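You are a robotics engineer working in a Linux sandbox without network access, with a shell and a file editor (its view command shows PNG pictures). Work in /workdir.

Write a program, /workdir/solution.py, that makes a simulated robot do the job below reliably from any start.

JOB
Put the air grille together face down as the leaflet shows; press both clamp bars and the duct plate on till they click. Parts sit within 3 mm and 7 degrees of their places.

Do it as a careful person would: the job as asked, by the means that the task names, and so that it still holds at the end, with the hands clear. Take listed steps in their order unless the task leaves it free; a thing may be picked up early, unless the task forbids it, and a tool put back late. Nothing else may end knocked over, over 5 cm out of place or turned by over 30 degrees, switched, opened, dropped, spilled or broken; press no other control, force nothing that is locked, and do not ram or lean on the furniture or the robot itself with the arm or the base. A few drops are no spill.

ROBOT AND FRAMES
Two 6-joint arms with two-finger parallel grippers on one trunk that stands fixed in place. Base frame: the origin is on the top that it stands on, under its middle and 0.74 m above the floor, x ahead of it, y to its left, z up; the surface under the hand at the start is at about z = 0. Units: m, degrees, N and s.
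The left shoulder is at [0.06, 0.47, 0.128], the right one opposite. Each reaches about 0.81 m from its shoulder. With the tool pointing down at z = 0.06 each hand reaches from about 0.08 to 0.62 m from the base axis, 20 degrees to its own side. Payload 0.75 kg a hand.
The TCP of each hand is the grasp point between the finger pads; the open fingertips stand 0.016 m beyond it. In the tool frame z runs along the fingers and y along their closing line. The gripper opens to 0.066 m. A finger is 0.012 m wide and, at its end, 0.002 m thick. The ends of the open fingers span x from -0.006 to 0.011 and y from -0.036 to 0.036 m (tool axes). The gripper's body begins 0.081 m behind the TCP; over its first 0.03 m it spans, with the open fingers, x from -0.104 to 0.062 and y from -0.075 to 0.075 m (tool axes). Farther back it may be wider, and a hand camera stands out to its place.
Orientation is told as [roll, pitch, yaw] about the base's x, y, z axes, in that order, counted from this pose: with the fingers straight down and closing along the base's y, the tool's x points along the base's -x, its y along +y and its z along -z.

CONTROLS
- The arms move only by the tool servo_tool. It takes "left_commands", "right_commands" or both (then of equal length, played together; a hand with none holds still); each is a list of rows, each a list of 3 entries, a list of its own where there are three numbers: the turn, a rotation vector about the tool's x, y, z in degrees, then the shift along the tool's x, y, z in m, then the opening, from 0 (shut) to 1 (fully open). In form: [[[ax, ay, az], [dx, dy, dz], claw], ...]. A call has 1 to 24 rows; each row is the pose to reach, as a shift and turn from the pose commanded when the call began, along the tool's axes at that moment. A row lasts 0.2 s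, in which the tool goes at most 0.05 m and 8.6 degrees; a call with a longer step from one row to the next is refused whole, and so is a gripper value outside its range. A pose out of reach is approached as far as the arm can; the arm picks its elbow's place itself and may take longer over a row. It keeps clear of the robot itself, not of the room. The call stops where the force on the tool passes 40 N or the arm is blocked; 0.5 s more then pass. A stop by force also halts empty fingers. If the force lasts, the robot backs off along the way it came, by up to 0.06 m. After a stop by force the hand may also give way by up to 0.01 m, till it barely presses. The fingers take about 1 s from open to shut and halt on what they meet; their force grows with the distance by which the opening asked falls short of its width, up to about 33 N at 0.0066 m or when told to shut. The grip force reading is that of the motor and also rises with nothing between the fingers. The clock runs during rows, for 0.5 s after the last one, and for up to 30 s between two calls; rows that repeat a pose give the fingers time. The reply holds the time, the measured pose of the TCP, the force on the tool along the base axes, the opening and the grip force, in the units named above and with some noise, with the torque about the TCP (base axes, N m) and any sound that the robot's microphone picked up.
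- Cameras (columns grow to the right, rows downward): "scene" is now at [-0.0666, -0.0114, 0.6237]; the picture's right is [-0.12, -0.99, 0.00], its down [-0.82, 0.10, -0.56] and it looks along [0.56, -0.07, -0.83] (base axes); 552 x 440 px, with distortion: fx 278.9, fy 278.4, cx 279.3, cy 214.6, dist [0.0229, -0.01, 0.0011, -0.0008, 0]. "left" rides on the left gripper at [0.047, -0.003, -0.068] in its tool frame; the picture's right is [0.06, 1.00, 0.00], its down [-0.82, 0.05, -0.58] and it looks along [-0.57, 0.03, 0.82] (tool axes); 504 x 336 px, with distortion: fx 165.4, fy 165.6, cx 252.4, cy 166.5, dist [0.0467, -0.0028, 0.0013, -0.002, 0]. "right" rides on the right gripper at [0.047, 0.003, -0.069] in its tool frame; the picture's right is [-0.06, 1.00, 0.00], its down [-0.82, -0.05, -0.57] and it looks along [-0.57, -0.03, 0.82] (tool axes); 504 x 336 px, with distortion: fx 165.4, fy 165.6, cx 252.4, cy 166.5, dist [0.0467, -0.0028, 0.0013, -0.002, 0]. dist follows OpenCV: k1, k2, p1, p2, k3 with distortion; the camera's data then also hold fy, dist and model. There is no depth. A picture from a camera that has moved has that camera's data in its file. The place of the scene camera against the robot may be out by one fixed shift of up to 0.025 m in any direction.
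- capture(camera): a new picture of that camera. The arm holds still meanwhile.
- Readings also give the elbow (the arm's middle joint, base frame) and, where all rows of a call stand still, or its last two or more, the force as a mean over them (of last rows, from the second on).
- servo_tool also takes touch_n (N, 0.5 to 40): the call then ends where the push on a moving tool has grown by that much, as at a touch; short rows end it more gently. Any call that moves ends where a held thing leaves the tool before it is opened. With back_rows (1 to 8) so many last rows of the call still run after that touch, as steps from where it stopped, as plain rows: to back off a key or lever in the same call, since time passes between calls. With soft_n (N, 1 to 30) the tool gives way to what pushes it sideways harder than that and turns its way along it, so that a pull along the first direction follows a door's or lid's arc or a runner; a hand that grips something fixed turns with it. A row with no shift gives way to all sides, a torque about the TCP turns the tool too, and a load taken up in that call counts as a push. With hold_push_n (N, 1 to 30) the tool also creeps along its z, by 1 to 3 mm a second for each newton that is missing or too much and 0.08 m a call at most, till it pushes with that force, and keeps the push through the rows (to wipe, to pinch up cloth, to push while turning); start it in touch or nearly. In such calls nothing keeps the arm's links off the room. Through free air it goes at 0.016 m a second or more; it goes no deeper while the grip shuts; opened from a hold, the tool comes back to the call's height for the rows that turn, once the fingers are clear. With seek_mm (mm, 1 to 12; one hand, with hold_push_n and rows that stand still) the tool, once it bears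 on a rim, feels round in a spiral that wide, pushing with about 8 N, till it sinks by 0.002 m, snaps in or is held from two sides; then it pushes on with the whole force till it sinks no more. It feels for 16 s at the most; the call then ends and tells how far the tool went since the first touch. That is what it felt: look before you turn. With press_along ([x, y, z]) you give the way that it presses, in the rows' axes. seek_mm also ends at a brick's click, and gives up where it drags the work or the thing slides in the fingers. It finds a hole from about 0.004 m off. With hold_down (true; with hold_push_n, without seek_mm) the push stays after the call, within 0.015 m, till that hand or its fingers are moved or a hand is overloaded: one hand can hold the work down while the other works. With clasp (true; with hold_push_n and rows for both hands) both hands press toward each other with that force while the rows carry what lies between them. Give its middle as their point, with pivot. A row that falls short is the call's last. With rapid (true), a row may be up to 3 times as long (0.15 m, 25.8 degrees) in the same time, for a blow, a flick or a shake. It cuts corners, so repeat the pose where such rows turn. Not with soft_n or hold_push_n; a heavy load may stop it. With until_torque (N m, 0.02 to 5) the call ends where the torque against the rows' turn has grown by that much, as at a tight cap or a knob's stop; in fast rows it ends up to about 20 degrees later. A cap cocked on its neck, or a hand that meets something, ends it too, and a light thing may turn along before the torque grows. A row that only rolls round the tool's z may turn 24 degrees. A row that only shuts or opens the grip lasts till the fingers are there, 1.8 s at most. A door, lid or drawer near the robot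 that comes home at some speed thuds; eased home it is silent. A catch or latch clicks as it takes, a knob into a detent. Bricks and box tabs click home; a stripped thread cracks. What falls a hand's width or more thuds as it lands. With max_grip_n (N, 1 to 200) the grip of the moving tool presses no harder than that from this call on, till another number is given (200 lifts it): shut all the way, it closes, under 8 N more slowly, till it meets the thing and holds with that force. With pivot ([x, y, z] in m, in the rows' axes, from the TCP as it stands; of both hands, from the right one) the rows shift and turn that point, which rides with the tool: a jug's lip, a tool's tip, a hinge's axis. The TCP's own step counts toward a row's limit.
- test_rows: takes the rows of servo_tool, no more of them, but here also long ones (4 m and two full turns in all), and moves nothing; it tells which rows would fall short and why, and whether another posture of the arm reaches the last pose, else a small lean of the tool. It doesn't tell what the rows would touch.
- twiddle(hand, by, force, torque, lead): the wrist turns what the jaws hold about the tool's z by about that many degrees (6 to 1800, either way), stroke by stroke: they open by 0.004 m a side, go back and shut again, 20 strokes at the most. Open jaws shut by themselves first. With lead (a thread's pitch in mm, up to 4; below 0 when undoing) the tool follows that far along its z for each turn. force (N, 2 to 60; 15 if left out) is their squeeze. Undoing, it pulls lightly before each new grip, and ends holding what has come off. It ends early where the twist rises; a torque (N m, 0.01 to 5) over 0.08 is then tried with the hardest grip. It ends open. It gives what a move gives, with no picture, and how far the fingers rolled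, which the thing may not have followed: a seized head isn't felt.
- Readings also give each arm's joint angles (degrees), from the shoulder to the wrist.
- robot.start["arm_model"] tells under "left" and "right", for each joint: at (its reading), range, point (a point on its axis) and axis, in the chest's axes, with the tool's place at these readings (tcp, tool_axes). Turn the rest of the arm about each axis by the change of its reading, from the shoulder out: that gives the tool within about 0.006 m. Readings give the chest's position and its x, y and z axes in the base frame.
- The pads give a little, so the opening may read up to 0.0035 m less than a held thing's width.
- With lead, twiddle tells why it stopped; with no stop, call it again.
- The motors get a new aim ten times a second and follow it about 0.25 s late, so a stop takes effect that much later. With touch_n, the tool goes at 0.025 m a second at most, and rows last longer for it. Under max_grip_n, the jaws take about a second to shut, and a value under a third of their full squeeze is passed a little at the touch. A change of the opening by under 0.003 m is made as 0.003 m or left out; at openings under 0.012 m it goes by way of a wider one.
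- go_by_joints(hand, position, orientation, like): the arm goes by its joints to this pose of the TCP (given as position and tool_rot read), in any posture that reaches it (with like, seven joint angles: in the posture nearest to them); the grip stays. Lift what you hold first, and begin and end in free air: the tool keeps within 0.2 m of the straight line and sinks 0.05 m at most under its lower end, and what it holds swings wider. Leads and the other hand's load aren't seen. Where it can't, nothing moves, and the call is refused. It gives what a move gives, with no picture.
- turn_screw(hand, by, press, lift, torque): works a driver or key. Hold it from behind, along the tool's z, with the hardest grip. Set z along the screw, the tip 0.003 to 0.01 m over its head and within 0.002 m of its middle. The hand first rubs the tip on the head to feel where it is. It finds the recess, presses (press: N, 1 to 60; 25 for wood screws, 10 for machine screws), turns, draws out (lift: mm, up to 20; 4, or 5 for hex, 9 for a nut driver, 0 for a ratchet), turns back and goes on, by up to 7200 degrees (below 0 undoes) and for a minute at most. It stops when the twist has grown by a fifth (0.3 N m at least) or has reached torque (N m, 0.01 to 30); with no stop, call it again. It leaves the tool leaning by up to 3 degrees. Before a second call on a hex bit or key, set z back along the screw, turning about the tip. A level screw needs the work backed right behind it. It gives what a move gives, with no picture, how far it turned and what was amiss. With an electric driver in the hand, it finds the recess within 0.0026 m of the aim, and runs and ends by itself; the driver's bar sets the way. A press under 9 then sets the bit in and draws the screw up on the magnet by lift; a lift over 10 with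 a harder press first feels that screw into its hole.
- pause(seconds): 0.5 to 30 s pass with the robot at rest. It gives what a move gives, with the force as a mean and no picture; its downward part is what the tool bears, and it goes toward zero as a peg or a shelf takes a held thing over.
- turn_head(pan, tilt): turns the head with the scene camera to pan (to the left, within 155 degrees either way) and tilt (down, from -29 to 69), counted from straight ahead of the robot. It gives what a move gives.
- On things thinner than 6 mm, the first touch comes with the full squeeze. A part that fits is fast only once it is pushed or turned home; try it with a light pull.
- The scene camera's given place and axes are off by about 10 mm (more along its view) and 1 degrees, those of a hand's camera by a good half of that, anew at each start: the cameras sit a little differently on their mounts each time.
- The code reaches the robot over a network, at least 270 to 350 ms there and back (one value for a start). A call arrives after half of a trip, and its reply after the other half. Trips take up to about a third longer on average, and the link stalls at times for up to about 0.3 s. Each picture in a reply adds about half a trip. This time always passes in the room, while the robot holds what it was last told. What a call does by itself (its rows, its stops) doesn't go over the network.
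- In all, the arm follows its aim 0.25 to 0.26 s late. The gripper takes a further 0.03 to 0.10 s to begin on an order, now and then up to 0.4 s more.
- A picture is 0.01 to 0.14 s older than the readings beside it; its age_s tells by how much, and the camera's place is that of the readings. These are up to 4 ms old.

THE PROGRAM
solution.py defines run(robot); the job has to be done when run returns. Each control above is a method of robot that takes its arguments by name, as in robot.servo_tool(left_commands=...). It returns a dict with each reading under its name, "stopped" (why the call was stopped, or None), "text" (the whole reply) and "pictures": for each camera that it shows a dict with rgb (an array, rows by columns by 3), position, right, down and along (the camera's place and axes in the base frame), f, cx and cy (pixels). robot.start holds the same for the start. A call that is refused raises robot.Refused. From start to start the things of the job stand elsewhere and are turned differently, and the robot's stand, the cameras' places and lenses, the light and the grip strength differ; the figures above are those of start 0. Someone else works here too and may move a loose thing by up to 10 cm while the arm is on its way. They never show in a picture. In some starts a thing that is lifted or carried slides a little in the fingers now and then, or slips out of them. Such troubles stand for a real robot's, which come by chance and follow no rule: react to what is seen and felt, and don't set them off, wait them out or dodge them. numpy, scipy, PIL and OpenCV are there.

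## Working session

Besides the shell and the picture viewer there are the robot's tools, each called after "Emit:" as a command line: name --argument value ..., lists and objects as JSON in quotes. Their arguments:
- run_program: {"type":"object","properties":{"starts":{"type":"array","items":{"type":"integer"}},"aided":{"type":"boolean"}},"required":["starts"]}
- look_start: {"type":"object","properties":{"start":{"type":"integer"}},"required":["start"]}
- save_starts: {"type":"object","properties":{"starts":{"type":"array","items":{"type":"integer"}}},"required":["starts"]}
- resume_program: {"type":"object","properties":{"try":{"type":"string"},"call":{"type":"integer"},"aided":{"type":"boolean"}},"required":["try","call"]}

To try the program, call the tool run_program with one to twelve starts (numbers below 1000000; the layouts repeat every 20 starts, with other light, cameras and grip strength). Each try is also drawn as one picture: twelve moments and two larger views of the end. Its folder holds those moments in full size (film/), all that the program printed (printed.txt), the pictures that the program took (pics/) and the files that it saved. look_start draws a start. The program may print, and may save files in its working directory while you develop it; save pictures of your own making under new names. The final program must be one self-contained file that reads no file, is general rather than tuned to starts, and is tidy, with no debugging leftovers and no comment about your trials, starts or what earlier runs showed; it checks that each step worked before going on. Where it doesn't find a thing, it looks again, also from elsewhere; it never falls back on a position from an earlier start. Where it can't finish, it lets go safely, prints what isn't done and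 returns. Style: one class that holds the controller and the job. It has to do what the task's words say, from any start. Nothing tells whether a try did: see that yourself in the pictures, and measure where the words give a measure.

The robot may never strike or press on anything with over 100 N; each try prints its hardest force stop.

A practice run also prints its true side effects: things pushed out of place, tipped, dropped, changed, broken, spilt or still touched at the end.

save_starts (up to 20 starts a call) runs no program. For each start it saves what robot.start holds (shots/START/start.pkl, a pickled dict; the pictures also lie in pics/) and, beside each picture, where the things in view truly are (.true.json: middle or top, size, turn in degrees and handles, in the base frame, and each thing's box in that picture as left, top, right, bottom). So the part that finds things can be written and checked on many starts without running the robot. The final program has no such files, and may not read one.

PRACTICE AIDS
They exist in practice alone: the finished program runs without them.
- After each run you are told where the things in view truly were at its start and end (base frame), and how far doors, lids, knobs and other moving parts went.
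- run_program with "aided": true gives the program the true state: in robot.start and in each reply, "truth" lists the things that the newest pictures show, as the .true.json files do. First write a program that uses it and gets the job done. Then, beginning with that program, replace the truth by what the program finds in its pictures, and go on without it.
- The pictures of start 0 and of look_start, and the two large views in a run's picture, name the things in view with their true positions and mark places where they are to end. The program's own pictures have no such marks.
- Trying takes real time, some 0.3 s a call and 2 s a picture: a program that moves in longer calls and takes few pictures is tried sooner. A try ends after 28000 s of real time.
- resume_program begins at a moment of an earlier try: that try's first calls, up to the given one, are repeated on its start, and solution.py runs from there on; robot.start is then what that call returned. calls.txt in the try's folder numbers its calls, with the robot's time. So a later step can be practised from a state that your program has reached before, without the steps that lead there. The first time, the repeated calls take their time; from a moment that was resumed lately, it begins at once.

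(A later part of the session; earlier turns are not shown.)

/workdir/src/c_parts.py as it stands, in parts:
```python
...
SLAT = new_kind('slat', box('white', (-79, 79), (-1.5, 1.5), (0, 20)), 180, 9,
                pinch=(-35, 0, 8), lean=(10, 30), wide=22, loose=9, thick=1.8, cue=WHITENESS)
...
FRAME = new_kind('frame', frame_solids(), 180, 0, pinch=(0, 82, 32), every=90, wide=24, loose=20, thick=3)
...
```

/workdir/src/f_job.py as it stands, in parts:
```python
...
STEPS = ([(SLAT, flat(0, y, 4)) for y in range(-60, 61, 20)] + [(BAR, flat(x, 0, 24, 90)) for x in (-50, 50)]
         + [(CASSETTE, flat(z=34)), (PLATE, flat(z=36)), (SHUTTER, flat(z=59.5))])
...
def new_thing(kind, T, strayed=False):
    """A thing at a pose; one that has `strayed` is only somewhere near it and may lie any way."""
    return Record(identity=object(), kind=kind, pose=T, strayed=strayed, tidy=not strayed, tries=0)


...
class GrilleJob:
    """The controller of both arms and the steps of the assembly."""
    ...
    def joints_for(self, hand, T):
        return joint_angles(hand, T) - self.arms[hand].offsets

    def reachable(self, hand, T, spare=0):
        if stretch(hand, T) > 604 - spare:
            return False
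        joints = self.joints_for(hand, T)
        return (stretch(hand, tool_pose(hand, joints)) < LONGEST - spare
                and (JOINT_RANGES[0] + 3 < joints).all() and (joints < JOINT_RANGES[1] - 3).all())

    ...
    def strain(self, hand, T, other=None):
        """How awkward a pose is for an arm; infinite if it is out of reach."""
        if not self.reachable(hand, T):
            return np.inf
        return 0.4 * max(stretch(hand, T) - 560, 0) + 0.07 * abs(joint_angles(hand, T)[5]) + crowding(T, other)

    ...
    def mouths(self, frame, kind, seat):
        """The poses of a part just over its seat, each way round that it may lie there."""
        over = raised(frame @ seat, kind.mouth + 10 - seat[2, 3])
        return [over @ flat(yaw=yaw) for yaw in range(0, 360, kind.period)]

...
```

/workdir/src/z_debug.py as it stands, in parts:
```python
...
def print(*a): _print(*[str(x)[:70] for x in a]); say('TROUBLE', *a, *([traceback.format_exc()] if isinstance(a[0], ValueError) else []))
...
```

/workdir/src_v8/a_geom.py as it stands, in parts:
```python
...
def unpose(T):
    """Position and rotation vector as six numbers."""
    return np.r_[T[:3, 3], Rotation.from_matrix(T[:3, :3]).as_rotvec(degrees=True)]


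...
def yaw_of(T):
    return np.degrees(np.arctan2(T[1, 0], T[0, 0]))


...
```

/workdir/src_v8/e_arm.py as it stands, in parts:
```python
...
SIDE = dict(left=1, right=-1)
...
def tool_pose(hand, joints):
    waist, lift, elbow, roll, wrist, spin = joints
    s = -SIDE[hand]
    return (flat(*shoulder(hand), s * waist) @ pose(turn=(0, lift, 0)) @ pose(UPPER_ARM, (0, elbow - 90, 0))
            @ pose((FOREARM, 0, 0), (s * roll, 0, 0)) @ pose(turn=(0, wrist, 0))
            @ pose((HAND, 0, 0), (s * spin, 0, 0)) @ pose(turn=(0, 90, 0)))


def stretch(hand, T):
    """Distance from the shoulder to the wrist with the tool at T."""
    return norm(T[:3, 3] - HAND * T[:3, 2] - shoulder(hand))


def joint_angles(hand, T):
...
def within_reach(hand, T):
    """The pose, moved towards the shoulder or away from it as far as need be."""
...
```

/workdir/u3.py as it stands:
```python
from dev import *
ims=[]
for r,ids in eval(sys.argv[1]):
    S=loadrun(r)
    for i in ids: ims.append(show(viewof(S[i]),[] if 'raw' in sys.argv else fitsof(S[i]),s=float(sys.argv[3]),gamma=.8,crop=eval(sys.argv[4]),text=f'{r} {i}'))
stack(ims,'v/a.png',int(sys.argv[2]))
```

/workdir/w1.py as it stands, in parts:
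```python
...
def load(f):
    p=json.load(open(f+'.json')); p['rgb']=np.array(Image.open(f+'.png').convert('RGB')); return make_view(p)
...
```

```bash
cd /workdir; cat src/a_geom.py src/c_parts.py; cat src/z_debug.py
```

```text
"""Puts the air grille together: slats, clamp bars, filter cassette, duct plate, draught shutter.

Every part is a small solid model whose edges are fitted to the camera pictures. A part in the
hand is steered into place by measuring it and its seat in one and the same picture.
Lengths are in millimetres and angles in degrees, except in the calls to the robot.
"""
import re
from functools import partial
from itertools import product
from types import SimpleNamespace as Record

import cv2
import numpy as np
from numpy.linalg import inv, norm
from scipy.optimize import least_squares
from scipy.spatial import ConvexHull
from scipy.spatial.transform import Rotation


# ---------------------------------------------------------------- poses (4 x 4 matrices)

def pose(position=(0, 0, 0), turn=(0, 0, 0)):
    """A pose from a position and a rotation vector."""
    T = np.eye(4)
    T[:3, :3] = cv2.Rodrigues(np.radians(np.array(turn, float)))[0]
    T[:3, 3] = position
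    return T


def flat(x=0, y=0, z=0, yaw=0):
    return pose((x, y, z), (0, 0, yaw))


def unpose(T):
    """Position and rotation vector as six numbers."""
    return np.r_[T[:3, 3], Rotation.from_matrix(T[:3, :3]).as_rotvec(degrees=True)]


def apply(T, points):
    return np.asarray(points, float) @ T[:3, :3].T + T[:3, 3]


def yaw_of(T):
    return np.degrees(np.arctan2(T[1, 0], T[0, 0]))


def wrap(angle, period=360):
    return (angle + period / 2) % period - period / 2


def level(T, z=None):
    """The same pose without its tilt."""
    return flat(T[0, 3], T[1, 3], T[2, 3] if z is None else z, yaw_of(T))

# ---------------------------------------------------------------- the parts (origin: middle of the underside)

def frame_solids():
    """The slots run along x; the combs and the seats of the clamp bars lie at x = -50 and 50."""
    wall = prism('white', [(80, 3), (84, 3), (84, 44), (81.1, 44), (80, 40)], 0, (-84, 84))
    solids = around(wall + box('white', (-105, 105), (80, 105), (0, 3)), 4)
    comb = box('black', (45, 55), (-80, 80), (3, 4))
    for y in range(-70, 71, 20):
        tooth = [(y + s * w, z) for s in (-1, 1) for w, z in ((7.85, 4), (7.85, 12), (5.85, 16))]
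        comb += prism('black', tooth, 0, (45, 55))
    for ys in ((-80, -74), (74, 80)):
        comb += box('black', (43.35, 56.65), ys, (12, 24))
        for s in (-1, 1):
            post = [(50 + s * w, z) for w, z in ((6.65, 12), (10.35, 12), (10.35, 33.4), (8.85, 33.4), (6.65, 29.9))]
            comb += prism('black', post, 1, ys)
    return solids + around(comb, 2)


def cassette_solids():
    quarter = box('teal', (-79.2, 71.7), (71.7, 79.2), (0, 8.5)) + box('teal', (10, 71.7), (-2.9, 2.9), (1, 8.5))
    return around(quarter, 4) + disc('teal', 11, (1, 24)) + box('mesh', (-71.7, 71.7), (-71.7, 71.7), (1, 6))


def plate_solids():
    return (box('steel', (-88.5, 88.5), (-88.5, 88.5), (0, 11)) + ring('steel', (37.6, 40), (11, 46))
            + ring('steel', (33.3, 37.6), (11, 23.5)))


def shutter_solids():
    """The tab runs along x."""
    return (ring('white', (31.5, 36), (0, 18)) + disc('flap', 31.5, (1, 7))
            + box('white', (-31.5, 31.5), (-2, 2), (2, 18)) + box('white', (-17.5, 17.5), (-2, 2), (18, 38)))


def finger_solids(opening, whole=False):
    """The fingertips in the tool frame or, if `whole`, all of the fingers that the camera sees."""
    tip = ((-2.2, 8.0), (0.3, 1.2), 16)
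    pieces = [[tip, ((-10.7, 13.4), (2.4, 11.8), -10)]]
    if whole:
        pieces = [[tip, ((-20, 18), (3.5, 21), -36), ((-45, 18), (4, 26), -85)],
                  [((-20, 17), (4, 22), -33), ((-20, 21), (4, 34), -42), ((-20, 21), (4, 42), -85)]]
    return [(np.array([(x, side * (opening / 2 + y), z) for xs, ys, z in piece for x in xs for y in ys]), 'black')
            for piece in pieces for side in (-1, 1)]


def new_kind(name, solids, period, floor, **handling):
    """A sort of thing: it looks the same every `period` degrees and usually rests at height `floor`.

    The fingertips take it at `pinch`, from the direction `first` and `every` so many degrees on, with a `lean`
    between two limits, open by `wide` before and by `loose` after; they then read about `thick`. It enters its seat
    with its underside at height `mouth`. `cue` weighs red, green and blue to make it stand out from its surroundings.
    """
    shape = model(solids)
    size = np.ptp(shape.points, axis=0)
    return Record(identity=object(), name=name, shape=shape, period=period, floor=floor, top=size[2],
                  ground='board' if floor else 'table', radius=norm(shape.points[:, :2], axis=1).max(),
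                  slim=size[0] > 5 * size[1], **{'first': 0, 'every': 180, 'lean': (0, 30), 'mouth': 44, **handling})


WHITENESS, PALENESS, REDNESS, GLOW = (0, 0, 1), (-1, 0, 1), (2.5, -2.5, 0), (2.5, -2, 0)
SLAT = new_kind('slat', box('white', (-79, 79), (-1.5, 1.5), (0, 20)), 180, 9,
                pinch=(-35, 0, 8), lean=(10, 30), wide=22, loose=9, thick=1.8, cue=WHITENESS)
FLAT_SLAT = new_kind('slat', box('white', (-79, 79), (-10, 10), (0, 2.5)), 180, 0,
                     pinch=(-24, 0, -3), wide=32, loose=30, thick=18.7, cue=WHITENESS)
BAR = new_kind('clamp bar', box('orange', (-79.5, 79.5), (-6, 6), (0, 10)), 180, 9,
               pinch=(-36, 0, 2), lean=(10, 30), wide=26, loose=20, thick=10.7, cue=GLOW)
SIDEWAYS_BAR = new_kind('clamp bar', box('orange', (-79.5, 79.5), (-5, 5), (0, 12)), 180, 9,
                        pinch=(-36, 0, 2), lean=(10, 30), wide=26, loose=20, thick=8.7, cue=GLOW)
CASSETTE = new_kind('filter cassette', cassette_solids(), 90, 9,
                    pinch=(0, 0, 11), every=15, wide=50, loose=36, thick=20.6)
PLATE = new_kind('duct plate', plate_solids(), 90, 9, pinch=(0, 38.8, 29), every=15, wide=26, loose=16, thick=2.2)
SHUTTER = new_kind('draught shutter', shutter_solids(), 180, 9,
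                   pinch=(0, 0, 23), wide=30, loose=16, thick=3.8, mouth=82)
# Taken by the ends of its tab, a shutter that lies crosswise to the arm can be reached from farther away.
ENDWISE_SHUTTER = new_kind('draught shutter', shutter_solids(), 180, 9,
                           pinch=(0, 0, 23), first=90, lean=(0, 40), wide=52, loose=46, thick=34.7, mouth=82)
SHUTTERS = SHUTTER, ENDWISE_SHUTTER
FRAME = new_kind('frame', frame_solids(), 180, 0, pinch=(0, 82, 32), every=90, wide=24, loose=20, thick=3)
RACK = new_kind('row of slats', [s for k in range(-3, 4) for s in moved(SLAT.shape.solids, flat(0, 28 * k))], 180, 9)
# What a long part becomes by a quarter turn about its length.
SLAT.rolled, FLAT_SLAT.rolled, BAR.rolled, SIDEWAYS_BAR.rolled = FLAT_SLAT, SLAT, SIDEWAYS_BAR, BAR


def assembled(parts):
    """The frame with parts in it as one thing, without the edges that are lost in its shadows."""
    solids = list(FRAME.shape.solids)
    for part in parts:
        solids += moved(part.kind.shape.solids, part.seat)
        if part.kind is SLAT:
            solids += moved(box('shadow', (-81, 81), (-20, 20), (-4, -3.5)), part.seat)
        if part.kind is PLATE:
            solids += moved(ring('shadow', (37.4, 37.6), (11, 45.8)) + disc('shadow', 37.5, (11, 23.6)), part.seat)
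    shape = model(solids)
    shape.emphasis[:] = 1
    x, y, z = shape.points.T
    inside, radius = np.maximum(abs(x), abs(y)) < 82, np.hypot(x, y)
    shaded = inside & (z < 20) & (y < max([part.seat[1, 3] + 8 for part in parts if part.kind is SLAT], default=-99))
    shiny = (radius < 41) & (z > 46) & ((z < 81.9) | (radius > 37.7))
    work = Record(**{**vars(FRAME), 'shape': only(shape, ~shaded & ~shiny & ((z > 0.6) | ~inside))})
    # Once a part covers the frame, the fingers find no room at its wall and take it by that part.
    cover, height = parts[-1].kind, parts[-1].seat[2, 3]
    if not cover.slim:
        vars(work).update({key: vars(cover)[key] for key in ('every', 'wide', 'loose', 'thick')},
                          pinch=np.add(cover.pinch, (0, 0, height)), top=cover.top + height)
    return work


# ---- development only
import pickle, time, traceback, os
np.set_printoptions(precision=1, suppress=True, linewidth=200)
LOG = open('dev.txt', 'w'); SHOTS = []; NSHOT = [0]; T0 = time.time(); SHOTFILE = open('shots.pk', 'wb')
def tilt_of(T): return np.degrees(np.arccos(np.clip(T[2, 2], -1, 1)))
DROPS = {}; MODE = ''; DONE = set()
#DROPS
if MODE == 'endwise': SHUTTERS = SHUTTERS[::-1]
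if MODE == 'topple': STEPS = STEPS[:7]
_print = print
def say(*a): _print(*a, file=LOG, flush=True)
def print(*a): _print(*[str(x)[:70] for x in a]); say('TROUBLE', *a, *([traceback.format_exc()] if isinstance(a[0], ValueError) else []))
_search = search
def flush(keep=0):
    while len(SHOTS) > keep: pickle.dump(SHOTS.pop(0), SHOTFILE); SHOTFILE.flush()
def NAME(shape): return next((n for n, k in globals().items() if isinstance(k, Record) and getattr(k, 'shape', None) is shape), 'FRAME')
def search(views, kind, around, reach, turn, slack, others=(), *a, **k):
    t = time.process_time(); fs = _search(views, kind, around, reach, turn, slack, others, *a, **k)
    for view in views:
        if hasattr(view, 'fits'): view.fits += [(NAME(kind.shape), f.pose, f.score, around) for f in fs[:1 if reach < 100 else 3]]
    say('   search', NAME(kind.shape), reach, ' ; '.join(f'sc {f.score:.2f} d {unpose(inv(around) @ f.pose)}' for f in fs[:1]), [round(float(f.score), 2) for f in fs[1:3]], f'{time.process_time() - t:.1f}s')
    return fs
class Spy:
    def __init__(s, robot): s.r = robot; s.start = robot.start; s.Refused = robot.Refused; s.n = 0; s.truth = None
    def __getattr__(s, name):
        def call(**k):
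            r = getattr(s.r, name)(**k); s.n += 1
            if r.get('truth'): s.truth = r['truth']
            extra = [l for l in r['text'].split('\n') if not re.match(r'(time|left_|right_|chest|head pan|left joints|right joints|.*stops so far)', l)]
            if name != 'capture' and (extra or r['stopped']): say(f'  #{s.n} {name} !!', extra or r['stopped'], {a: b for a, b in k.items() if a.endswith('_n')})
            return r
        return call
class Debug(GrilleJob):
    def look(s, camera):
        flush(3)
        raw = {}
        r0 = s.robot
        class Tap:
            def capture(_, camera): raw.update(r0.capture(camera=camera)); return raw
        s.robot = Tap()
        try: v = super().look(camera)
        finally: s.robot = r0
        v.fits = []
        SHOTS.append(dict(call=r0.n, cam=camera, pic=raw['pictures'][camera], camera=v.camera, fits=v.fits, truth=raw.get('truth'),
                          frame=s.frame and s.frame.pose, fitted=[(NAME(q.kind.shape), q.seat) for q in s.fitted], loose=[(NAME(q.kind.shape), q.pose, q.strayed) for q in s.loose],
                          held={h: (NAME(a.held.kind.shape), a.held.in_hand) for h, a in s.arms.items() if a.held},
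                          tools={h: s.tool(h) for h in SIDE}, mounts={h: a.mount for h, a in s.arms.items()}, widths={h: a.width for h, a in s.arms.items()}))
        say(f'  look {NSHOT[0]} {camera} #{r0.n} t={s.reply["time"]} real={time.time()-T0:.0f}'); NSHOT[0] += 1
        return v
    def tr(s, name, near):
        L = [t for t in s.robot.truth or [] if t['name'].endswith(name)]
        if L:
            t = min(L, key=lambda t: norm(np.array(t['centre']) * 1000 - near[:3, 3] - (0, 0, 8)))
            return flat(*np.array(t['centre'][:2]) * 1000, t['centre'][2] * 1000 - t['size'][2] * 500, t['yaw'] + 90 * ('bar' in name)), t['tilt']
    def sight_held(s, view, p, afresh):
        a = p.pose
        try: super().sight_held(view, p, afresh)
        finally: view.fits.append((NAME(p.kind.shape), p.pose, 1, a)); say('   held d', unpose(inv(a) @ p.pose))
    def rel(s, p):
        a, b = s.tr('frame', s.frame.pose), s.tr(p.kind.name, p.pose)
        if a and b:
            F = a[0] @ flat(yaw=180 * round((yaw_of(s.frame.pose) - yaw_of(a[0])) / 180)); u = unpose(inv(p.seat) @ inv(F) @ b[0]); return f'truth {u[:3]} yaw {wrap(u[5], p.kind.period):.0f} tilt {b[1]}'
    def measure(s, hand, afresh=False):
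        m = super().measure(hand, afresh)
        say('   MEASURE', m, s.rel(s.arms[hand].held), 'F', s.reply[hand + '_wrist_force'])
        return m
    def confirm(s, views):
        p = s.placed; r = super().confirm(views); say('   CHECK', p.kind.name, s.off_seat(p), s.rel(p), r); return r
    def calibrate(s, hand, thing):
        r = super().calibrate(hand, thing); say('offsets', hand, s.arms[hand].offsets, r); return r
    def grasp(s, hand, thing, grip, *a, **k):
        say('PLAN', hand, NAME(thing.kind.shape), len(s.fitted), 'lean', round(180 - tilt_of(grip)), 'at', unpose(thing.pose), 'tidy', thing.tidy)
        if thing.pose[2, 3] > 100: say('   HANDOVER', s.tr('slat', thing.pose) and s.tr('slat', thing.pose)[1], 'est tilt', round(tilt_of(thing.pose)))
        return super().grasp(hand, thing, grip, *a, **k)
    def grip(s, hand, opening):
        try: super().grip(hand, opening)
        finally: say(f'  grip {hand} {opening} -> {s.arms[hand].width:.1f} #{s.robot.n}', s.reply[hand + '_finger_force'])
    def press(s, hand, *a, **k):
        A = s.tool(hand); r = super().press(hand, *a, **k); say('  pressed', s.tool(hand)[:3, 3] - A[:3, 3], s.reply[hand + '_wrist_force']); return r
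    def hunt(s, part):
        r = GrilleJob.hunt(s, part); c = apply(part.pose, (0, 0, part.kind.top / 2))
        L = [t for t in s.robot.truth or [] if t['name'].endswith(part.kind.name)]
        t = L and min(L, key=lambda t: norm(np.array(t['centre']) * 1000 - c))
        say('>> HUNT', r, NAME(part.kind.shape), c, f'yaw {yaw_of(part.pose):.0f} tilt {tilt_of(part.pose):.0f}', t and f"truth {np.array(t['centre']) * 1000} yaw {t['yaw']} tilt {t['tilt']}")
        return r
    def drop(s, hand, seat):
        """open the fingers somewhere on the way to the seat"""
        p = s.arms[hand].held; rng = np.random.default_rng(int(abs(s.robot.start['left_position'][0]) * 1e4) + len(s.fitted) + s.robot.n)
        p.seat = min((seat @ flat(yaw=y) for y in range(0, 360, p.kind.period)), key=lambda S: s.strain(hand, within_reach(hand, s.frame.pose @ raised(S, 50) @ inv(p.in_hand))) if 1 else 0)
        goal = within_reach(hand, s.above(p, p.kind.mouth + 25)); start = s.tool(hand); start[2, 3] = goal[2, 3]
        u = rng.uniform(0.15, 1); J = s.joints_for(hand, within_reach(hand, start)) * (1 - u) + u * s.joints_for(hand, goal)
        s.park(OTHER[hand]); s.travel(hand, tool_pose(hand, J), goal[2, 3]); say('DROP', round(u, 2), unpose(p.pose))
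        s.arms[hand].opening = p.kind.thick + 12; s.arms[hand].held = None
        s.send(hand, [s.arms[hand].aim] * 3); s.loose.insert(0, new_thing(p.kind, p.pose, strayed=True)); s.rise(hand, 40)
    def bring_over(s, hand, seat):
        if DROPS.get(len(s.fitted)):
            DROPS[len(s.fitted)] -= 1; s.drop(hand, seat); raise RuntimeError('dropped on purpose')
        n = len(s.fitted)
        if MODE == 'topple' and n in (0, 3, 5, 6) and n not in DONE:
            DONE.add(n); p = s.arms[hand].held; rng = np.random.default_rng(int(abs(s.robot.start['left_position'][0]) * 1e4) + n)
            d = rng.choice((-1, 1)) * rng.uniform(6, 10)
            s.steady(hand, p.home @ flat(rng.uniform(-15, 15), d, 14, rng.uniform(-2, 2)) @ pose(turn=(-np.sign(d) * -25, 0, 0)) @ inv(p.in_hand), 1.5); say('TOPPLE', d)
            s.arms[hand].opening = 30; s.arms[hand].held = None
            s.send(hand, [s.arms[hand].aim] * 3); s.loose.insert(0, new_thing(p.kind, p.pose, strayed=True)); s.rise(hand, 40)
            raise RuntimeError('dropped on purpose')
        super().bring_over(hand, seat)
        p = s.arms[hand].held
        if MODE == 'inject' and len(s.fitted) not in DONE:
            DONE.add(len(s.fitted)); n = len(s.fitted)
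            if n in (1, 4, 7, 8):
                e = {1: -3.5, 4: 3.5, 7: -3, 8: 3 if int(abs(s.robot.start['left_position'][0]) * 1e4) % 2 else -3}[n]
                t = facing_away(p); p.in_hand = p.in_hand @ t @ flat(-e) @ t; say('INJECT true offset away from camera', e)
            if n == 11:
                k = int(abs(s.robot.start['left_position'][0]) * 1e4) % 3
                s.steady(hand, pose(((0, 0, 0), (6, 0, 0), (12, 4, 0))[k]) @ s.above(p, 88)); say('DROP over collar', k)
                s.arms[hand].opening = p.kind.thick + 12; s.arms[hand].held = None
                s.send(hand, [s.arms[hand].aim] * 3); s.loose.insert(0, new_thing(p.kind, p.pose, strayed=True)); s.rise(hand, 40)
                raise RuntimeError('dropped on purpose')
    def get_bearings(s):
        global SHUTTERS
        super().get_bearings()
        if MODE != 'far': return
        lead = s.loose[-1]; old = lead.pose.copy(); rng = np.random.default_rng(int(abs(s.robot.start['left_position'][0]) * 1e4))
        r, h, d = rng.uniform(605, 632), rng.uniform(-15, -9), rng.choice((55, 75, 90, 110, 125))
        SHUTTERS = SHUTTERS[::-1]
        hand = s.pick(SHUTTER, STEPS[-1][1]); SHUTTERS = SHUTTERS[::-1]
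        p = s.arms[hand].held; P = flat(60, 470, 0, h) @ flat(r, 0, 0, d); p.pose = p.home
        grip = tips_at(p.kind.pinch, 0, 0)
        s.arms[hand].held.home = min((P, P @ flat(yaw=180)), key=lambda T: abs(wrap(yaw_of(T @ inv(p.in_hand) @ DOWN) - h)))
        # lean more for the reach: set it down, take it again with the steepest lean
        far = p.home; p.home = flat(old[0, 3] - 5, old[1, 3], 9, yaw_of(far)); p.home[:2, 3] = (s.tool(hand) @ p.in_hand)[:2, 3] - (25, 0)
        s.put_back(hand); s.loose[0].strayed = False
        lean = ENDWISE_SHUTTER.lean; ENDWISE_SHUTTER.lean = (30, 31); SHUTTERS = SHUTTERS[::-1]
        hand = s.pick(SHUTTER, STEPS[-1][1]); SHUTTERS = SHUTTERS[::-1]; ENDWISE_SHUTTER.lean = lean
        p = s.arms[hand].held; p.home = min((P, P @ flat(yaw=180)), key=lambda T: abs(wrap(yaw_of(T @ inv(p.in_hand) @ DOWN) - h)))
        s.put_back(hand); say('FAR', r, h, d, unpose(s.loose[0].pose))
        s.loose = [q for q in s.loose if q.kind not in SHUTTERS] + [new_thing(SHUTTER, old)] * int(rng.random() < 0.7)
    def follow(s, hand, path, settle=2):
        aim = s.arms[hand].aim
        try: super().follow(hand, path, settle)
        except s.robot.Refused:
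            say('REFUSED PATH', hand, joint_angles(hand, aim), '\n', np.array(path)); raise
    def collect(s):
        s.stand_clear(); s.get_bearings(); k = int(abs(s.robot.start['left_position'][0]) * 1e4) % 4
        for kind, seat in STEPS[:k]: s.persist(partial(s.fit, kind, seat), 2)
        for kind, seat in STEPS[k:k + 3] + STEPS[7:8] + STEPS[9:11]:
            try:
                strays = [p for p in s.loose if p.strayed]; s.loose = [p for p in s.loose if not p.strayed]
                hand = s.pick(kind, seat); s.drop(hand, seat); lead = s.loose[0]
                say('VIEWS', NSHOT[0], NAME(kind.shape)); s.look_all_round(level(lead.pose, 0))
            except RuntimeError as t:
                print(t); s.free_hands(True)
for _n in ('hand_over', 'put_back', 'free_hands', 'find_frame'):
    def _wrap(n):
        def f(s, *a, **k):
            say('>>', n, [x if isinstance(x, (str, bool)) else getattr(getattr(x, 'kind', x), 'name', '') for x in a], k, f'#{s.robot.n}')
            return getattr(GrilleJob, n)(s, *a, **k)
        return f
    setattr(Debug, _n, _wrap(_n))
def run(robot):
    try: job = Debug(Spy(robot)); job.collect() if MODE == 'collect' else job.run()
    except Exception:
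        say(traceback.format_exc()); print(traceback.format_exc().splitlines()[-1][:200])
    finally:
        flush()
```

```bash
cd /workdir; ls runs | tail -20; grep -n "REFUSED" runs/040_*/dev.txt runs/039_*/dev.txt; n=$(grep -n "REFUSED" runs/040_start402/dev.txt | head -1 | cut -d: -f1); sed -n "$((n-40)),$((n+50))p" runs/040_start402/dev.txt | cut -c1-220
```

```text
036_start407
036_start408
036_start409
037_start401
037_start403
037_start406
037_start407
037_start409
038_start400
038_start403
038_start406
038_start407
039_start400
039_start402
039_start404
039_start405
040_start400
040_start402
040_start404
040_start405
runs/040_start402/dev.txt:444:REFUSED PATH right [  43.2   22.9   84.3   58.2   64.6 -166.7] 
runs/040_start404/dev.txt:69:REFUSED PATH right [ 89.9  54.2  38.1 -24.9 108.2 168. ] 
runs/040_start404/dev.txt:84:REFUSED PATH right [ 89.9  54.2  38.1 -24.9 108.2 168. ] 
runs/040_start404/dev.txt:153:REFUSED PATH right [ 90.1  53.5  38.1 -24.9 101.4 168. ] 
  look 119 left #423 t=1257.6 real=949
  look 120 left #425 t=1261.6 real=951
   search FRAME 9 sc 0.50 d [ 2.6 -4.5 -1.5 -0.2  0.2 -0.6] [0.35] 1.8s
   search SLAT 120 sc 0.57 d [  4.  133.   -0.4  31.    5.    1.2] [0.43, 0.43] 13.5s
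   search FLAT_SLAT 120 sc 0.65 d [  7.2 124.9  11.8 -24.2   0.3  -1.3] [0.54, 0.53] 14.5s
>> HUNT True FLAT_SLAT [315.4 277.4  13. ] yaw -89 tilt 24 truth [311. 284.  16.] yaw -87.0 tilt 57
  look 121 left #427 t=1297.5 real=999
   search FLAT_SLAT 20 sc 0.80 d [-18.4  -3.2  -0.8  -0.   -0.    0.6] [0.72] 0.2s
PLAN left FLAT_SLAT 6 lean 0 at [311.2 295.7  12.5 -19.   18.8 -86.7] tidy False
  look 122 left #429 t=1300.4 real=1000
   search FLAT_SLAT 6 sc 0.66 d [ 2.3  0.7 -0.5 -0.  -0.1  0.3] [] 0.3s
  #431 servo_tool !! ['stopped in row 9 (left hand): the force on the tool passed its limit at 45 N (the readings are from after the stop); the commanded pose is now the measured one'] {}
TROUBLE stopped in row 9 (left hand): the force on the tool passed its limit at 45 N (the readings are from after the stop); the commanded pose is now the measured one
>> free_hands [] {'let_go': False} #431
>> find_frame [] {} #434
  look 123 left #436 t=1314.1 real=1005
   search FRAME 120 sc 0.86 d [ 0.4  0.6 -0.1  0.3  0.2 -0.5] [0.65, 0.61] 5.3s
  look 124 left #439 t=1328.4 real=1015
  look 125 left #441 t=1332.4 real=1017
  look 126 left #443 t=1336.4 real=1018
   search FRAME 9 sc 0.53 d [ 0.5 -4.3  1.  -1.3 -0.7  0.5] [0.35] 1.8s
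   search SLAT 120 sc 0.54 d [14.1  0.1  1.2 10.3  0.3  0.2] [0.38, 0.37] 15.0s
   search FLAT_SLAT 120 sc 0.74 d [ 14.7   1.7  12.1 -24.5  -0.   -0. ] [0.67, 0.62] 15.6s
>> HUNT True FLAT_SLAT [314.4 278.8  13.2] yaw -88 tilt 24 truth [311. 284.  16.] yaw -87.0 tilt 57
  look 127 left #446 t=1373.6 real=1063
   search FLAT_SLAT 20 sc 0.88 d [-2.8 -2.   5.3 -0.  -0.2 -0.2] [0.81] 0.2s
PLAN left FLAT_SLAT 6 lean 0 at [314.2 281.6  17.7 -19.7  18.6 -86.6] tidy False
  look 128 left #448 t=1376.6 real=1065
   search FLAT_SLAT 6 sc 0.86 d [ 3.4  0.  -2.9 -0.  -0.1  0.2] [] 0.3s
  grip left 0 -> 18.2 #451 33.2
>> hand_over ['left'] {} #452
  look 129 right #458 t=1403.8 real=1080
  look 130 right #460 t=1406.5 real=1081
   search SLAT 15 sc 0.58 d [ 6.6 -3.9  5.6 -2.1 -1.1  0. ] [0.45, 0.4] 0.6s
PLAN right SLAT 6 lean 20 at [ 283.1    7.4  137.7   -1.1   72.4 -164.6] tidy False
   HANDOVER 36 est tilt 47
  look 131 right #462 t=1409.7 real=1084
   search SLAT 6 sc 0.71 d [-0.1 -0.3 -0.1 -0.1 -0.1 -0. ] [0.25] 0.3s
  grip right 0 -> 2.0 #466 33.5
  grip left 30 -> 29.5 #467 0.0
REFUSED PATH right [  43.2   22.9   84.3   58.2   64.6 -166.7] 
 [[  43.2   23.9   84.8   57.7   64.6 -166.4]
 [  44.7   27.5   78.6   54.4   67.3 -165.3]
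 [  46.2   31.4   71.8   51.2   70.4 -164.2]
 [  47.6   35.7   64.2   48.1   74.  -163. ]
 [  49.1   40.6   55.3   45.2   78.3 -161.7]
 [  50.5   46.6   44.1   42.5   83.8 -159.9]
 [  51.9   55.9   26.3   40.3   92.2 -156.6]
 [  53.3   63.5   11.8   38.7   99.6 -154.7]
 [  54.6   64.    11.8   36.6  101.1 -157.3]
 [  56.    64.4   11.8   34.4  102.5 -159.9]
 [  57.3   64.9   11.8   32.2  103.9 -162.6]
 [  58.6   65.3   11.8   29.8  105.3 -165.4]
 [  59.9   65.8   11.8   27.4  106.5 -168.1]
 [  61.1   66.2   11.8   24.9  107.7 -171. ]
 [  62.4   66.7   11.8   22.2  108.8 -173.9]
 [  63.6   67.2   11.8   19.6  109.9 -176.9]
 [  64.7   67.7   11.8   16.8  110.8 -180. ]
 [  65.9   68.1   11.8   13.9  111.6  176.9]
 [  67.    68.6   11.8   11.   112.4  173.7]
 [  68.1   69.1   11.8    8.   113.   170.5]
 [  69.2   69.6   11.8    5.   113.5  167.2]
 [  70.2   70.1   11.8    1.9  113.8  163.9]
 [  71.2   70.7   11.8   -1.2  114.1  160.5]
 [  72.2   71.2   11.8   -4.4  114.2  157.1]]
TROUBLE row 17 steps farther than a row can; nothing moved
>> free_hands [] {'let_go': True} #469
>> put_back ['right'] {} #472
  grip right 9 -> 8.3 #482 0.1
>> find_frame [] {} #483
  look 132 left #487 t=1471.0 real=1113
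   search FRAME 120 sc 0.87 d [-2.2  5.4 -0.2  0.3 -0.  -0.9] [0.66, 0.63] 4.7s
  look 133 right #490 t=1485.3 real=1122
  look 134 right #492 t=1489.2 real=1124
  look 135 right #494 t=1493.0 real=1125
   search FRAME 9 sc 0.79 d [0.3 1.  1.6 0.2 0.1 0.5] [] 1.7s
   search SLAT 120 sc 0.39 d [-36.2  93.    3.2   9.5  -8.8  32. ] [0.27, 0.27] 9.8s
   search FLAT_SLAT 120 sc 0.83 d [ -2.2 -15.2   2.4   4.2   1.    1.8] [0.62, 0.62] 9.6s
>> HUNT True FLAT_SLAT [174.1 -33.8   3.7] yaw -86 tilt 4 truth [173. -34.   3.] yaw 95.0 tilt 95
  look 136 right #496 t=1517.7 real=1158
   search FLAT_SLAT 20 sc 0.95 d [-0.  -0.8  1.4  0.   0.   0.2] [0.81] 0.2s
PLAN right FLAT_SLAT 6 lean 0 at [173.3 -33.9   3.7   4.1  -2.4 -85.4] tidy False
  look 137 right #498 t=1520.6 real=1160
   search FLAT_SLAT 6 sc 0.94 d [-1.6 -0.4 -0.7  0.   0.  -0. ] [] 0.2s
  grip right 0 -> 18.7 #501 32.8
>> hand_over ['right'] {} #502
  look 138 left #508 t=1547.7 real=1173
  look 139 left #510 t=1550.6 real=1175
   search SLAT 15 sc 0.76 d [-1.5  0.2  2.5  1.3  0.4  0.1] [] 0.6s
PLAN left SLAT 6 lean 20 at [ 290.5   -5.1  131.2    0.7  -71.4 -164.6] tidy False
   HANDOVER 41 est tilt 47
```

```bash
cd /workdir; cat w1.py; cat w3.py; diff src_v8/f_job.py src/f_job.py; diff src_v8/c_parts.py src/c_parts.py
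```

```text
import json,sys,glob,importlib.util
import numpy as np
from PIL import Image
exec(''.join(open(f).read() for f in sorted(glob.glob('src/[a-f]_*.py'))))
np.set_printoptions(precision=1,suppress=True,linewidth=200)
def load(f):
    p=json.load(open(f+'.json')); p['rgb']=np.array(Image.open(f+'.png').convert('RGB')); return make_view(p)
if __name__=='__main__':
    v=load('runs/036_start403/pics/411_scene')
    for tries in (6,12):
      for z in (9,0):
        fits=search([v],SHUTTER,flat(350,0,z),400,180,SPOTTED,tries=tries)
        print(tries,z,[(unpose(f.pose)[[0,1,2,5]].round().tolist(),round(float(f.score),2)) for f in fits])
    j=GrilleJob.__new__(GrilleJob); j.arms={h:Record(offsets=np.zeros(6)) for h in SIDE}; j.loose=[]; j.frame=new_thing(FRAME,flat(299,14,0,2))
    print(j.plan_pick(new_thing(SHUTTER,flat(657,331,0,98)),STEPS[-1][1]))
from w1 import *
import pickle,re
def shots(r):
    f=open(f'runs/{r}/shots.pk','rb');S=[]
    while 1:
        try: S.append(pickle.load(f))
        except EOFError: return S
for r,call in (('039_start402',343),('039_start402',458),('039_start404',506)):
    S=[s for s in shots(r) if s['call']<call][-1]; txt=open(f'runs/{r}/dev.txt').read()
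    j=GrilleJob.__new__(GrilleJob); j.loose=[]; j.frame=new_thing(FRAME,S['frame']); j.fitted=S['fitted']
    j.arms={h:Record(offsets=np.array(re.findall(rf'offsets {h} \[(.*?)\]',txt)[-1].split(),float),held=None) for h in SIDE}
    P=[f[1] for f in S['fits']][-1]; grip=tips_at(SLAT.pinch,0,20); p=new_thing(SLAT,P); p.in_hand=inv(grip); j.arms['right'].held=p
    tools={'right':P@grip,'left':withdrawn(S['tools']['left'],60)}
    j.tool=lambda h:tools[h]
    def follow(hand,path,settle=2):
        path=np.array(path); T=[tool_pose(hand,q) for q in np.clip(path,*JOINT_RANGES)]
        st=np.array([[norm(unpose(inv(a)@b)[:3]),norm(unpose(inv(a)@b)[3:])] for a,b in zip(T,T[1:])])
        rv=np.array([unpose(inv(T[0])@t)[3:] for t in T])
        print(hand,len(path),'max step',st.max(0),st.argmax(0),'rotvec diff',norm(np.diff(rv,axis=0),axis=1)[15:24],'total',norm(rv,axis=1)[15:24]); print(path[0],path[-1]); tools[hand]=T[-1]
    j.follow=follow; j.measure=lambda *a,**k:0; j.shift_frame=lambda f:0
    j.park('left'); j.bring_over('right',STEPS[len(S['fitted'])][1])
12c12,13
< SEARCH_PLACES = [flat(x, y) for y in (120, -120, 300, -300) for x in (230, 420)]
---
> FARTHEST = 730                          # how far from a shoulder a part of the job may seem to lie
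> SEARCH_PLACES = [flat(x, y) for x, y in [*product((230, 420), (120, -120, 300, -300)), (600, 330), (600, -330)]]
36,37c37,38
<     return [(lean, flat(yaw=yaw) @ tips_at(np.multiply(kind.pinch, (1, side, 1)), 0, lean)) for lean, yaw, side in
<             product(range(kind.lean, 26, 5), range(0, 360, kind.every), (1, -1) if kind.pinch[1] else (1,))]
---
>     ways = product(range(*kind.lean, 5), range(kind.first, 360, kind.every), (1, -1) if kind.pinch[1] else (1,))
>     return [(lean, flat(yaw=yaw) @ tips_at(np.multiply(kind.pinch, (1, side, 1)), 0, lean)) for lean, yaw, side in ways]
241,242c242,244
<         fits = search([view], kind, flat(350, 0, kind.floor), 400, 180, SPOTTED, tries=12 if kind.slim else 6)
<         fits = [fit for fit in fits if TRUNK_ROOM < norm(fit.pose[:2, 3]) < 750 and fit.pose[0, 3] > 40]
---
>         fits = search([view], kind, flat(350, 0, kind.floor), 400, 180, SPOTTED, tries=12 if kind.radius < 90 else 6)
>         fits = [fit for fit in fits if norm(fit.pose[:2, 3]) > TRUNK_ROOM and fit.pose[0, 3] > 40
>                 and norm(fit.pose[:2, 3] - shoulder(side_of(fit.pose))[:2]) < FARTHEST]
340c342
<         pads = pose(part.kind.pinch)
---
>         pads = flat(*part.kind.pinch, part.kind.first)
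391,392c393,397
<         for hand, goals in [('right', [part.pose]), ('left', [part.pose])] if part.kind is FLAT_SLAT else choices:
<             grip = self.plan(hand, part, goals, self.watcher(hand, part.kind))
---
>         if part.kind is FLAT_SLAT:
>             choices = [('right', [part.pose]), ('left', [part.pose])]
>         for kind, (hand, goals) in product(SHUTTERS if part.kind in SHUTTERS else [part.kind], choices):
>             part.kind = kind
>             grip = self.plan(hand, part, goals, self.watcher(hand, kind))
415a421,422
>         # Of a slat that leans on something, the fingers reach both edges only if they lean less than it does.
>         aim = pose(turn=(-np.degrees(thing.pose[2, 1]) / 2, 0, 0)) @ grip if kind is FLAT_SLAT else grip
419c426
<         self.travel(hand, thing.pose @ clear @ grip, min(self.tool(hand)[2, 3] - 10, 120))
---
>         self.travel(hand, thing.pose @ clear @ aim, min(self.tool(hand)[2, 3] - 10, 120))
422c429
<         self.steady(hand, thing.pose @ clear @ grip, 1.5)
---
>         self.steady(hand, thing.pose @ clear @ aim, 1.5)
425c432,433
<             self.glide(hand, thing.pose @ grip, 4)
---
>             # The fingertips have to stay on the ground while they shut, so each miss calls for a deeper aim.
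>             self.glide(hand, raised(thing.pose @ aim, -2 * min(thing.tries, 3)), 4)
427c435
<             self.steady(hand, thing.pose @ grip, 1)
---
>             self.steady(hand, thing.pose @ aim, 1)
436,437c444,445
<         # Shutting centres the thing between the pads and turns it parallel to them.
<         tips = pose((3, 0, 16))
---
>         # Shutting centres the thing between the pads and, unless they meet only its edges, turns it parallel to them.
>         tips, kept = pose((3, 0, 16)), (thing.kind is FLAT_SLAT, 1, 0)
439c447
<         thing.in_hand = tips @ pose(miss[:3] * (1, 0, 1), miss[3:] * (0, 1, 0)) @ inv(grip @ tips)
---
>         thing.in_hand = tips @ pose(miss[:3] * (1, 0, 1), miss[3:] * kept) @ inv(grip @ tips)
485c493
<         return self.sight([self.look(hand)], part, 12 if racked else 20, 90 if part.kind is SHUTTER else 8,
---
>         return self.sight([self.look(hand)], part, 12 if racked else 20, 90 if part.kind in SHUTTERS else 8,
545c553,554
<         fits = search(views, kind, turned.pose, 15, 9, PINCHED, heights=(0, -7, 7))
---
>         slack, tilts = (TILTED, ((0, 0), (-12, 0), (12, 0))) if kind is SLAT else (PINCHED, ((0, 0),))
>         fits = search(views, kind, turned.pose, 15, 9, slack, heights=(0, -7, 7), tilts=tilts)
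586c595
<             if abs(miss[:2]).max() < 0.9 and abs(miss[5]) < (2 if part.kind is SHUTTER else 0.6):
---
>             if abs(miss[:2]).max() < 0.9 and abs(miss[5]) < (2 if part.kind in SHUTTERS else 0.6):
661c670
<         if self.arms[hand].held.kind is not kind:
---
>         if kind.slim and self.arms[hand].held.kind is not kind:
50,52c50,52
<     The fingertips take it at `pinch`, from directions `every` so many degrees and with at least `lean`, open by
<     `wide` before and by `loose` after; they then read about `thick`. It enters its seat with its underside at
<     height `mouth`. `cue` weighs red, green and blue so that it stands out from its surroundings.
---
>     The fingertips take it at `pinch`, from the direction `first` and `every` so many degrees on, with a `lean`
>     between two limits, open by `wide` before and by `loose` after; they then read about `thick`. It enters its seat
>     with its underside at height `mouth`. `cue` weighs red, green and blue to make it stand out from its surroundings.
58c58
<                   slim=size[0] > 5 * size[1], **{'every': 180, 'lean': 0, 'mouth': 44, **handling})
---
>                   slim=size[0] > 5 * size[1], **{'first': 0, 'every': 180, 'lean': (0, 30), 'mouth': 44, **handling})
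63c63
<                 pinch=(-35, 0, 8), lean=10, wide=22, loose=9, thick=1.8, cue=WHITENESS)
---
>                 pinch=(-35, 0, 8), lean=(10, 30), wide=22, loose=9, thick=1.8, cue=WHITENESS)
65c65
<                      pinch=(-35, 0, -3), wide=32, loose=30, thick=18.7, cue=WHITENESS)
---
>                      pinch=(-24, 0, -3), wide=32, loose=30, thick=18.7, cue=WHITENESS)
67c67
<                pinch=(-36, 0, 2), lean=10, wide=26, loose=20, thick=10.7, cue=GLOW)
---
>                pinch=(-36, 0, 2), lean=(10, 30), wide=26, loose=20, thick=10.7, cue=GLOW)
69c69
<                         pinch=(-36, 0, 2), lean=10, wide=26, loose=20, thick=8.7, cue=GLOW)
---
>                         pinch=(-36, 0, 2), lean=(10, 30), wide=26, loose=20, thick=8.7, cue=GLOW)
74a75,78
> # Taken by the ends of its tab, a shutter that lies crosswise to the arm can be reached from farther away.
> ENDWISE_SHUTTER = new_kind('draught shutter', shutter_solids(), 180, 9,
>                            pinch=(0, 0, 23), first=90, lean=(0, 40), wide=52, loose=46, thick=34.7, mouth=82)
> SHUTTERS = SHUTTER, ENDWISE_SHUTTER
```

```bash
cd /workdir; sed -n "20,100p" runs/040_start404/dev.txt | cut -c1-200
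```

```text
   search RACK 400 sc 0.81 d [-92.3 241.8  -4.    0.6  -1.4 -89.1] [0.74, 0.73] 6.8s
  look 7 left #20 t=79.4 real=82
   search RACK 55 sc 0.79 d [ 3.4 -5.6  1.8  0.1  0.6  1. ] [0.71, 0.68] 1.2s
  look 8 left #22 t=84.7 real=87
   search RACK 35 sc 0.80 d [-1.1  0.3 -0.8  0.4 -0.   0.2] [0.74, 0.74] 1.2s
offsets left [-2.7 -0.3  0.   4.   1.   3.6] True
   search BAR 400 sc 0.80 d [ 57.1 243.4  -1.1   0.3  -0.5 -89. ] [0.76, 0.57] 3.9s
   search PLATE 400 sc 0.66 d [  95.9 -275.3   -2.6    0.8   -0.8    0.9] [0.42] 5.0s
   search SHUTTER 400 sc 0.78 d [131.8 264.8   6.4   0.3  -1.   10.6] [0.69, 0.66] 2.9s
  look 9 left #24 t=102.6 real=114
   search SLAT 12 sc 0.89 d [ 0.8  0.1 -0.8 -0.1 -0.2 -0. ] [] 0.3s
PLAN left SLAT 0 lean 10 at [168.3 235.2   8.2   0.    0.  -88.2] tidy True
  look 10 left #26 t=105.7 real=116
   search SLAT 6 sc 0.85 d [-1.1  0.2  1.7 -0.   0.1  0.2] [0.2] 0.3s
  grip left 0 -> 1.8 #28 33.1
TOPPLE -9.362007252196527
TROUBLE dropped on purpose
>> free_hands [] {'let_go': False} #33
>> find_frame [] {} #36
  look 11 right #39 t=133.6 real=126
   search FRAME 120 sc 0.54 d [-1.1  0.1  0.9  0.1 -0.3  0.3] [0.39, 0.38] 4.0s
  look 12 left #42 t=147.7 real=134
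  look 13 left #44 t=151.6 real=135
  look 14 left #46 t=155.5 real=137
   search FRAME 9 sc 0.42 d [ 6.4 -1.9 -5.  -0.1  0.3 -0.4] [] 1.4s
   search SLAT 120 sc 0.47 d [  1.3 -11.1   0.7 -31.5   0.6  -0.4] [0.35, 0.33] 11.2s
   search FLAT_SLAT 120 sc 0.84 d [ 1.3 -7.4 11.2 24.6  0.5 -0.6] [0.69, 0.69] 10.4s
>> HUNT True FLAT_SLAT [151.4 240.4  12.3] yaw -88 tilt 25 truth [150. 245.  15.] yaw -89.0 tilt 65
  look 15 left #48 t=183.9 real=188
   search FLAT_SLAT 20 sc 0.95 d [-1.9 -0.  -0.2  0.  -0.   0.3] [0.84] 0.2s
PLAN left FLAT_SLAT 0 lean 0 at [151.9 242.3  11.1  19.9 -18.5 -86.6] tidy False
  look 16 left #50 t=187.3 real=189
   search FLAT_SLAT 6 sc 0.95 d [ 2.3  1.1  0.4  0.  -0.   0.1] [] 0.3s
  grip left 0 -> 18.7 #53 32.5
>> hand_over ['left'] {} #54
  look 17 right #60 t=214.9 real=202
  look 18 right #62 t=217.9 real=204
   search SLAT 15 sc 0.59 d [ 5.2 -1.4  1.9  0.8  1.6 -0.5] [0.5] 0.6s
PLAN right SLAT 0 lean 20 at [286.8   7.6 134.2  -2.4 -67.8 166. ] tidy False
   HANDOVER 136 est tilt 44
  look 19 right #64 t=221.2 real=206
   search SLAT 6 sc 0.68 d [-5.8  0.4  2.2 -0.  -0.1  0.1] [0.58] 0.3s
  grip right 0 -> 1.9 #69 33.4
  grip left 30 -> 29.7 #70 0.0
  look 20 right #74 t=244.8 real=217
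   search FRAME 12 sc 0.41 d [ 2.8  1.5  2.5  0.8  0.5 -0.9] [0.21] 0.6s
TROUBLE the frame is not where it was
>> free_hands [] {'let_go': True} #74
>> put_back ['right'] {} #77
REFUSED PATH right [ 89.9  54.2  38.1 -24.9 108.2 168. ] 
 [[  89.9   55.8   38.2  -24.6  108.3  167.9]
 [  89.9   56.1   38.4  -24.6  107.8  172.6]
 [  89.9   56.4   38.6  -24.7  107.4  177.3]
 [  89.9   56.8   38.7  -24.7  107.  -178.1]]
TROUBLE row 3 steps farther than a row can; nothing moved
>> free_hands [] {'let_go': False} #79
>> find_frame [] {} #82
  look 21 left #86 t=277.8 real=235
   search FRAME 120 sc 0.69 d [ 1.  -0.  -0.3 -0.   0.  -0.7] [0.5, 0.47] 4.2s
  look 22 right #89 t=292.4 real=247
   search FRAME 12 sc 0.41 d [ 2.1  1.6  3.5  0.8  0.4 -0.3] [0.27] 0.5s
TROUBLE the frame is not where it was
>> free_hands [] {'let_go': True} #89
>> put_back ['right'] {} #92
REFUSED PATH right [ 89.9  54.2  38.1 -24.9 108.2 168. ] 
 [[  89.9   56.    37.8  -24.6  108.8  167.9]
 [  89.9   56.3   38.2  -24.6  108.1  172.6]
 [  89.9   56.5   38.5  -24.7  107.5  177.2]
 [  89.9   56.8   38.7  -24.7  107.  -178.1]]
TROUBLE row 3 steps farther than a row can; nothing moved
>> free_hands [] {'let_go': False} #94
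>> find_frame [] {} #97
  look 23 left #101 t=325.2 real=263
   search FRAME 120 sc 0.70 d [ 0.1 -0.5 -0.5 -0.1 -0.  -0. ] [0.5, 0.47] 4.1s
  look 24 right #104 t=339.7 real=274
   search FRAME 12 sc 0.41 d [ 1.6  2.1  3.8  0.9  0.4 -0. ] [0.23] 0.6s
   held d [-2.2  0.  -5.5  0.   9.2 -0. ]
   MEASURE [11.4  0.4 55.3  0.8  9.6  0.3] truth [18.4 -0.8 51. ] yaw -1 tilt 171 F [-0.6, -0.2, -0.2]
  look 25 right #110 t=349.4 real=280
   search FRAME 5 sc 0.49 d [-1.1  0.4 -1.   1.2 -0.7 -0.2] [] 0.5s
   held d [-0.1 -0.  -0.5 -0.   0.8  0. ]
```

```bash
cd /workdir; grep -n -B12 "steps farther" runs/039_*/dev.txt | grep -v "search\|look" | cut -c1-170; grep -n "TOPPLE" runs/039_*/dev.txt
```

```text
runs/039_start402/dev.txt-338-  grip left 0 -> 18.9 #328 33.4
runs/039_start402/dev.txt-339->> hand_over ['left'] {} #329
runs/039_start402/dev.txt-343-PLAN right SLAT 5 lean 20 at [288.2   4.5 132.7   2.3 -67.5 164.3] tidy False
runs/039_start402/dev.txt-346-  grip right 0 -> 2.0 #343 33.4
runs/039_start402/dev.txt-347-  grip left 30 -> 29.9 #344 0.0
runs/039_start402/dev.txt:348:TROUBLE row 22 steps farther than a row can; nothing moved
--
runs/039_start402/dev.txt-434-  grip left 0 -> 18.7 #442 33.0
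runs/039_start402/dev.txt-435->> hand_over ['left'] {} #443
runs/039_start402/dev.txt-439-PLAN right SLAT 6 lean 20 at [287.7   5.4 130.8   1.  -69.3 165.8] tidy False
runs/039_start402/dev.txt-442-  grip right 0 -> 2.0 #458 32.9
runs/039_start402/dev.txt-443-  grip left 30 -> 29.9 #459 0.1
runs/039_start402/dev.txt:444:TROUBLE row 21 steps farther than a row can; nothing moved
--
runs/039_start404/dev.txt-437-  grip left 0 -> 18.9 #490 32.9
runs/039_start404/dev.txt-438->> hand_over ['left'] {} #491
runs/039_start404/dev.txt-442-PLAN right SLAT 6 lean 20 at [288.    7.6 134.3  -2.6 -67.7 164.9] tidy False
runs/039_start404/dev.txt-445-  grip right 0 -> 2.0 #506 33.0
runs/039_start404/dev.txt-446-  grip left 30 -> 29.8 #507 0.1
runs/039_start404/dev.txt:447:TROUBLE row 20 steps farther than a row can; nothing moved
runs/039_start400/dev.txt:35:TOPPLE -6.704814696346634
runs/039_start400/dev.txt:148:TOPPLE -9.012338401777042
runs/039_start400/dev.txt:234:TOPPLE -9.551821012792672
runs/039_start400/dev.txt:379:TOPPLE -7.74046852800712
runs/039_start402/dev.txt:35:TOPPLE 7.021351432378587
runs/039_start402/dev.txt:193:TOPPLE 8.001046680033927
runs/039_start404/dev.txt:35:TOPPLE -9.362007252196527
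runs/039_start404/dev.txt:166:TOPPLE -9.41051601342645
runs/039_start404/dev.txt:336:TOPPLE 6.984459116783693
runs/039_start405/dev.txt:35:TOPPLE 6.134259773974677
runs/039_start405/dev.txt:164:TOPPLE -9.025298544289596
runs/039_start405/dev.txt:301:TOPPLE -7.232509234827231
runs/039_start405/dev.txt:360:TOPPLE 8.449207062192603
```

```bash
cd /workdir; cat > w4.py <<'EOF'
from w1 import *
import pickle,re
def shots(r):
    f=open(f'runs/{r}/shots.pk','rb');S=[]
    while 1:
        try: S.append(pickle.load(f))
        except EOFError: return S
r='040_start404';S=shots(r);txt=open(f'runs/{r}/dev.txt').read()
s=S[20]
print(unpose(s['frame']),yaw_of(s['frame']))
print(unpose(s['tools']['right']),joint_angles('right',s['tools']['right']))
print(s['held'], unpose(s['tools']['right']@s['held']['right'][1]))
j=GrilleJob.__new__(GrilleJob); j.loose=[]; j.frame=new_thing(FRAME,s['frame']); j.fitted=[]
j.arms={h:Record(offsets=np.array(re.findall(rf'offsets {h} \[(.*?)\]',txt)[-1].split(),float),held=None) for h in SIDE}
grip=inv(s['held']['right'][1])
for m in j.mouths(s['frame'],SLAT,STEPS[0][1]):
    T=m@grip; print(unpose(T)[:3],j.joints_for('right',T),stretch('right',T),j.reachable('right',T),j.strain('right',within_reach('right',T)), stretch('right',tool_pose('right',j.joints_for('right',within_reach('right',T)))))
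EOF
python w4.py; python u3.py "[('040_start404',[19,20,22,24])]" 2 1.3 "(0,0,504,336)"
```

```text
[299.9 -16.    0.9  -0.1  -0.3 -81.8] -81.82274461422305
[ 244.9  -51.5   89.5 -125.3  108.7   21.5] [ 61.2  14.  101.1  15.1  50.1 -45.2]
{'right': ('SLAT', array([[ -0.9,   0. ,  -0.3, -27.4],
       [  0. ,   1. ,   0. ,   0. ],
       [  0.3,   0. ,  -0.9,  35.1],
       [  0. ,   0. ,   0. ,   1. ]]))} [239.6 -14.3  65.5  -0.5   0.4  98.1]
[235.   13.   78.1] [ 73.5  53.5  35.8  -9.1 112.3 155.2] 591.9676922623429 False 22.001052308247647 588.3316119421099
[245.8 -61.8  78.5] [ 60.3  13.7 104.2  16.2  50.5 -45.8] 416.6548691435683 True 3.321197480134939 417.4220286790699
```

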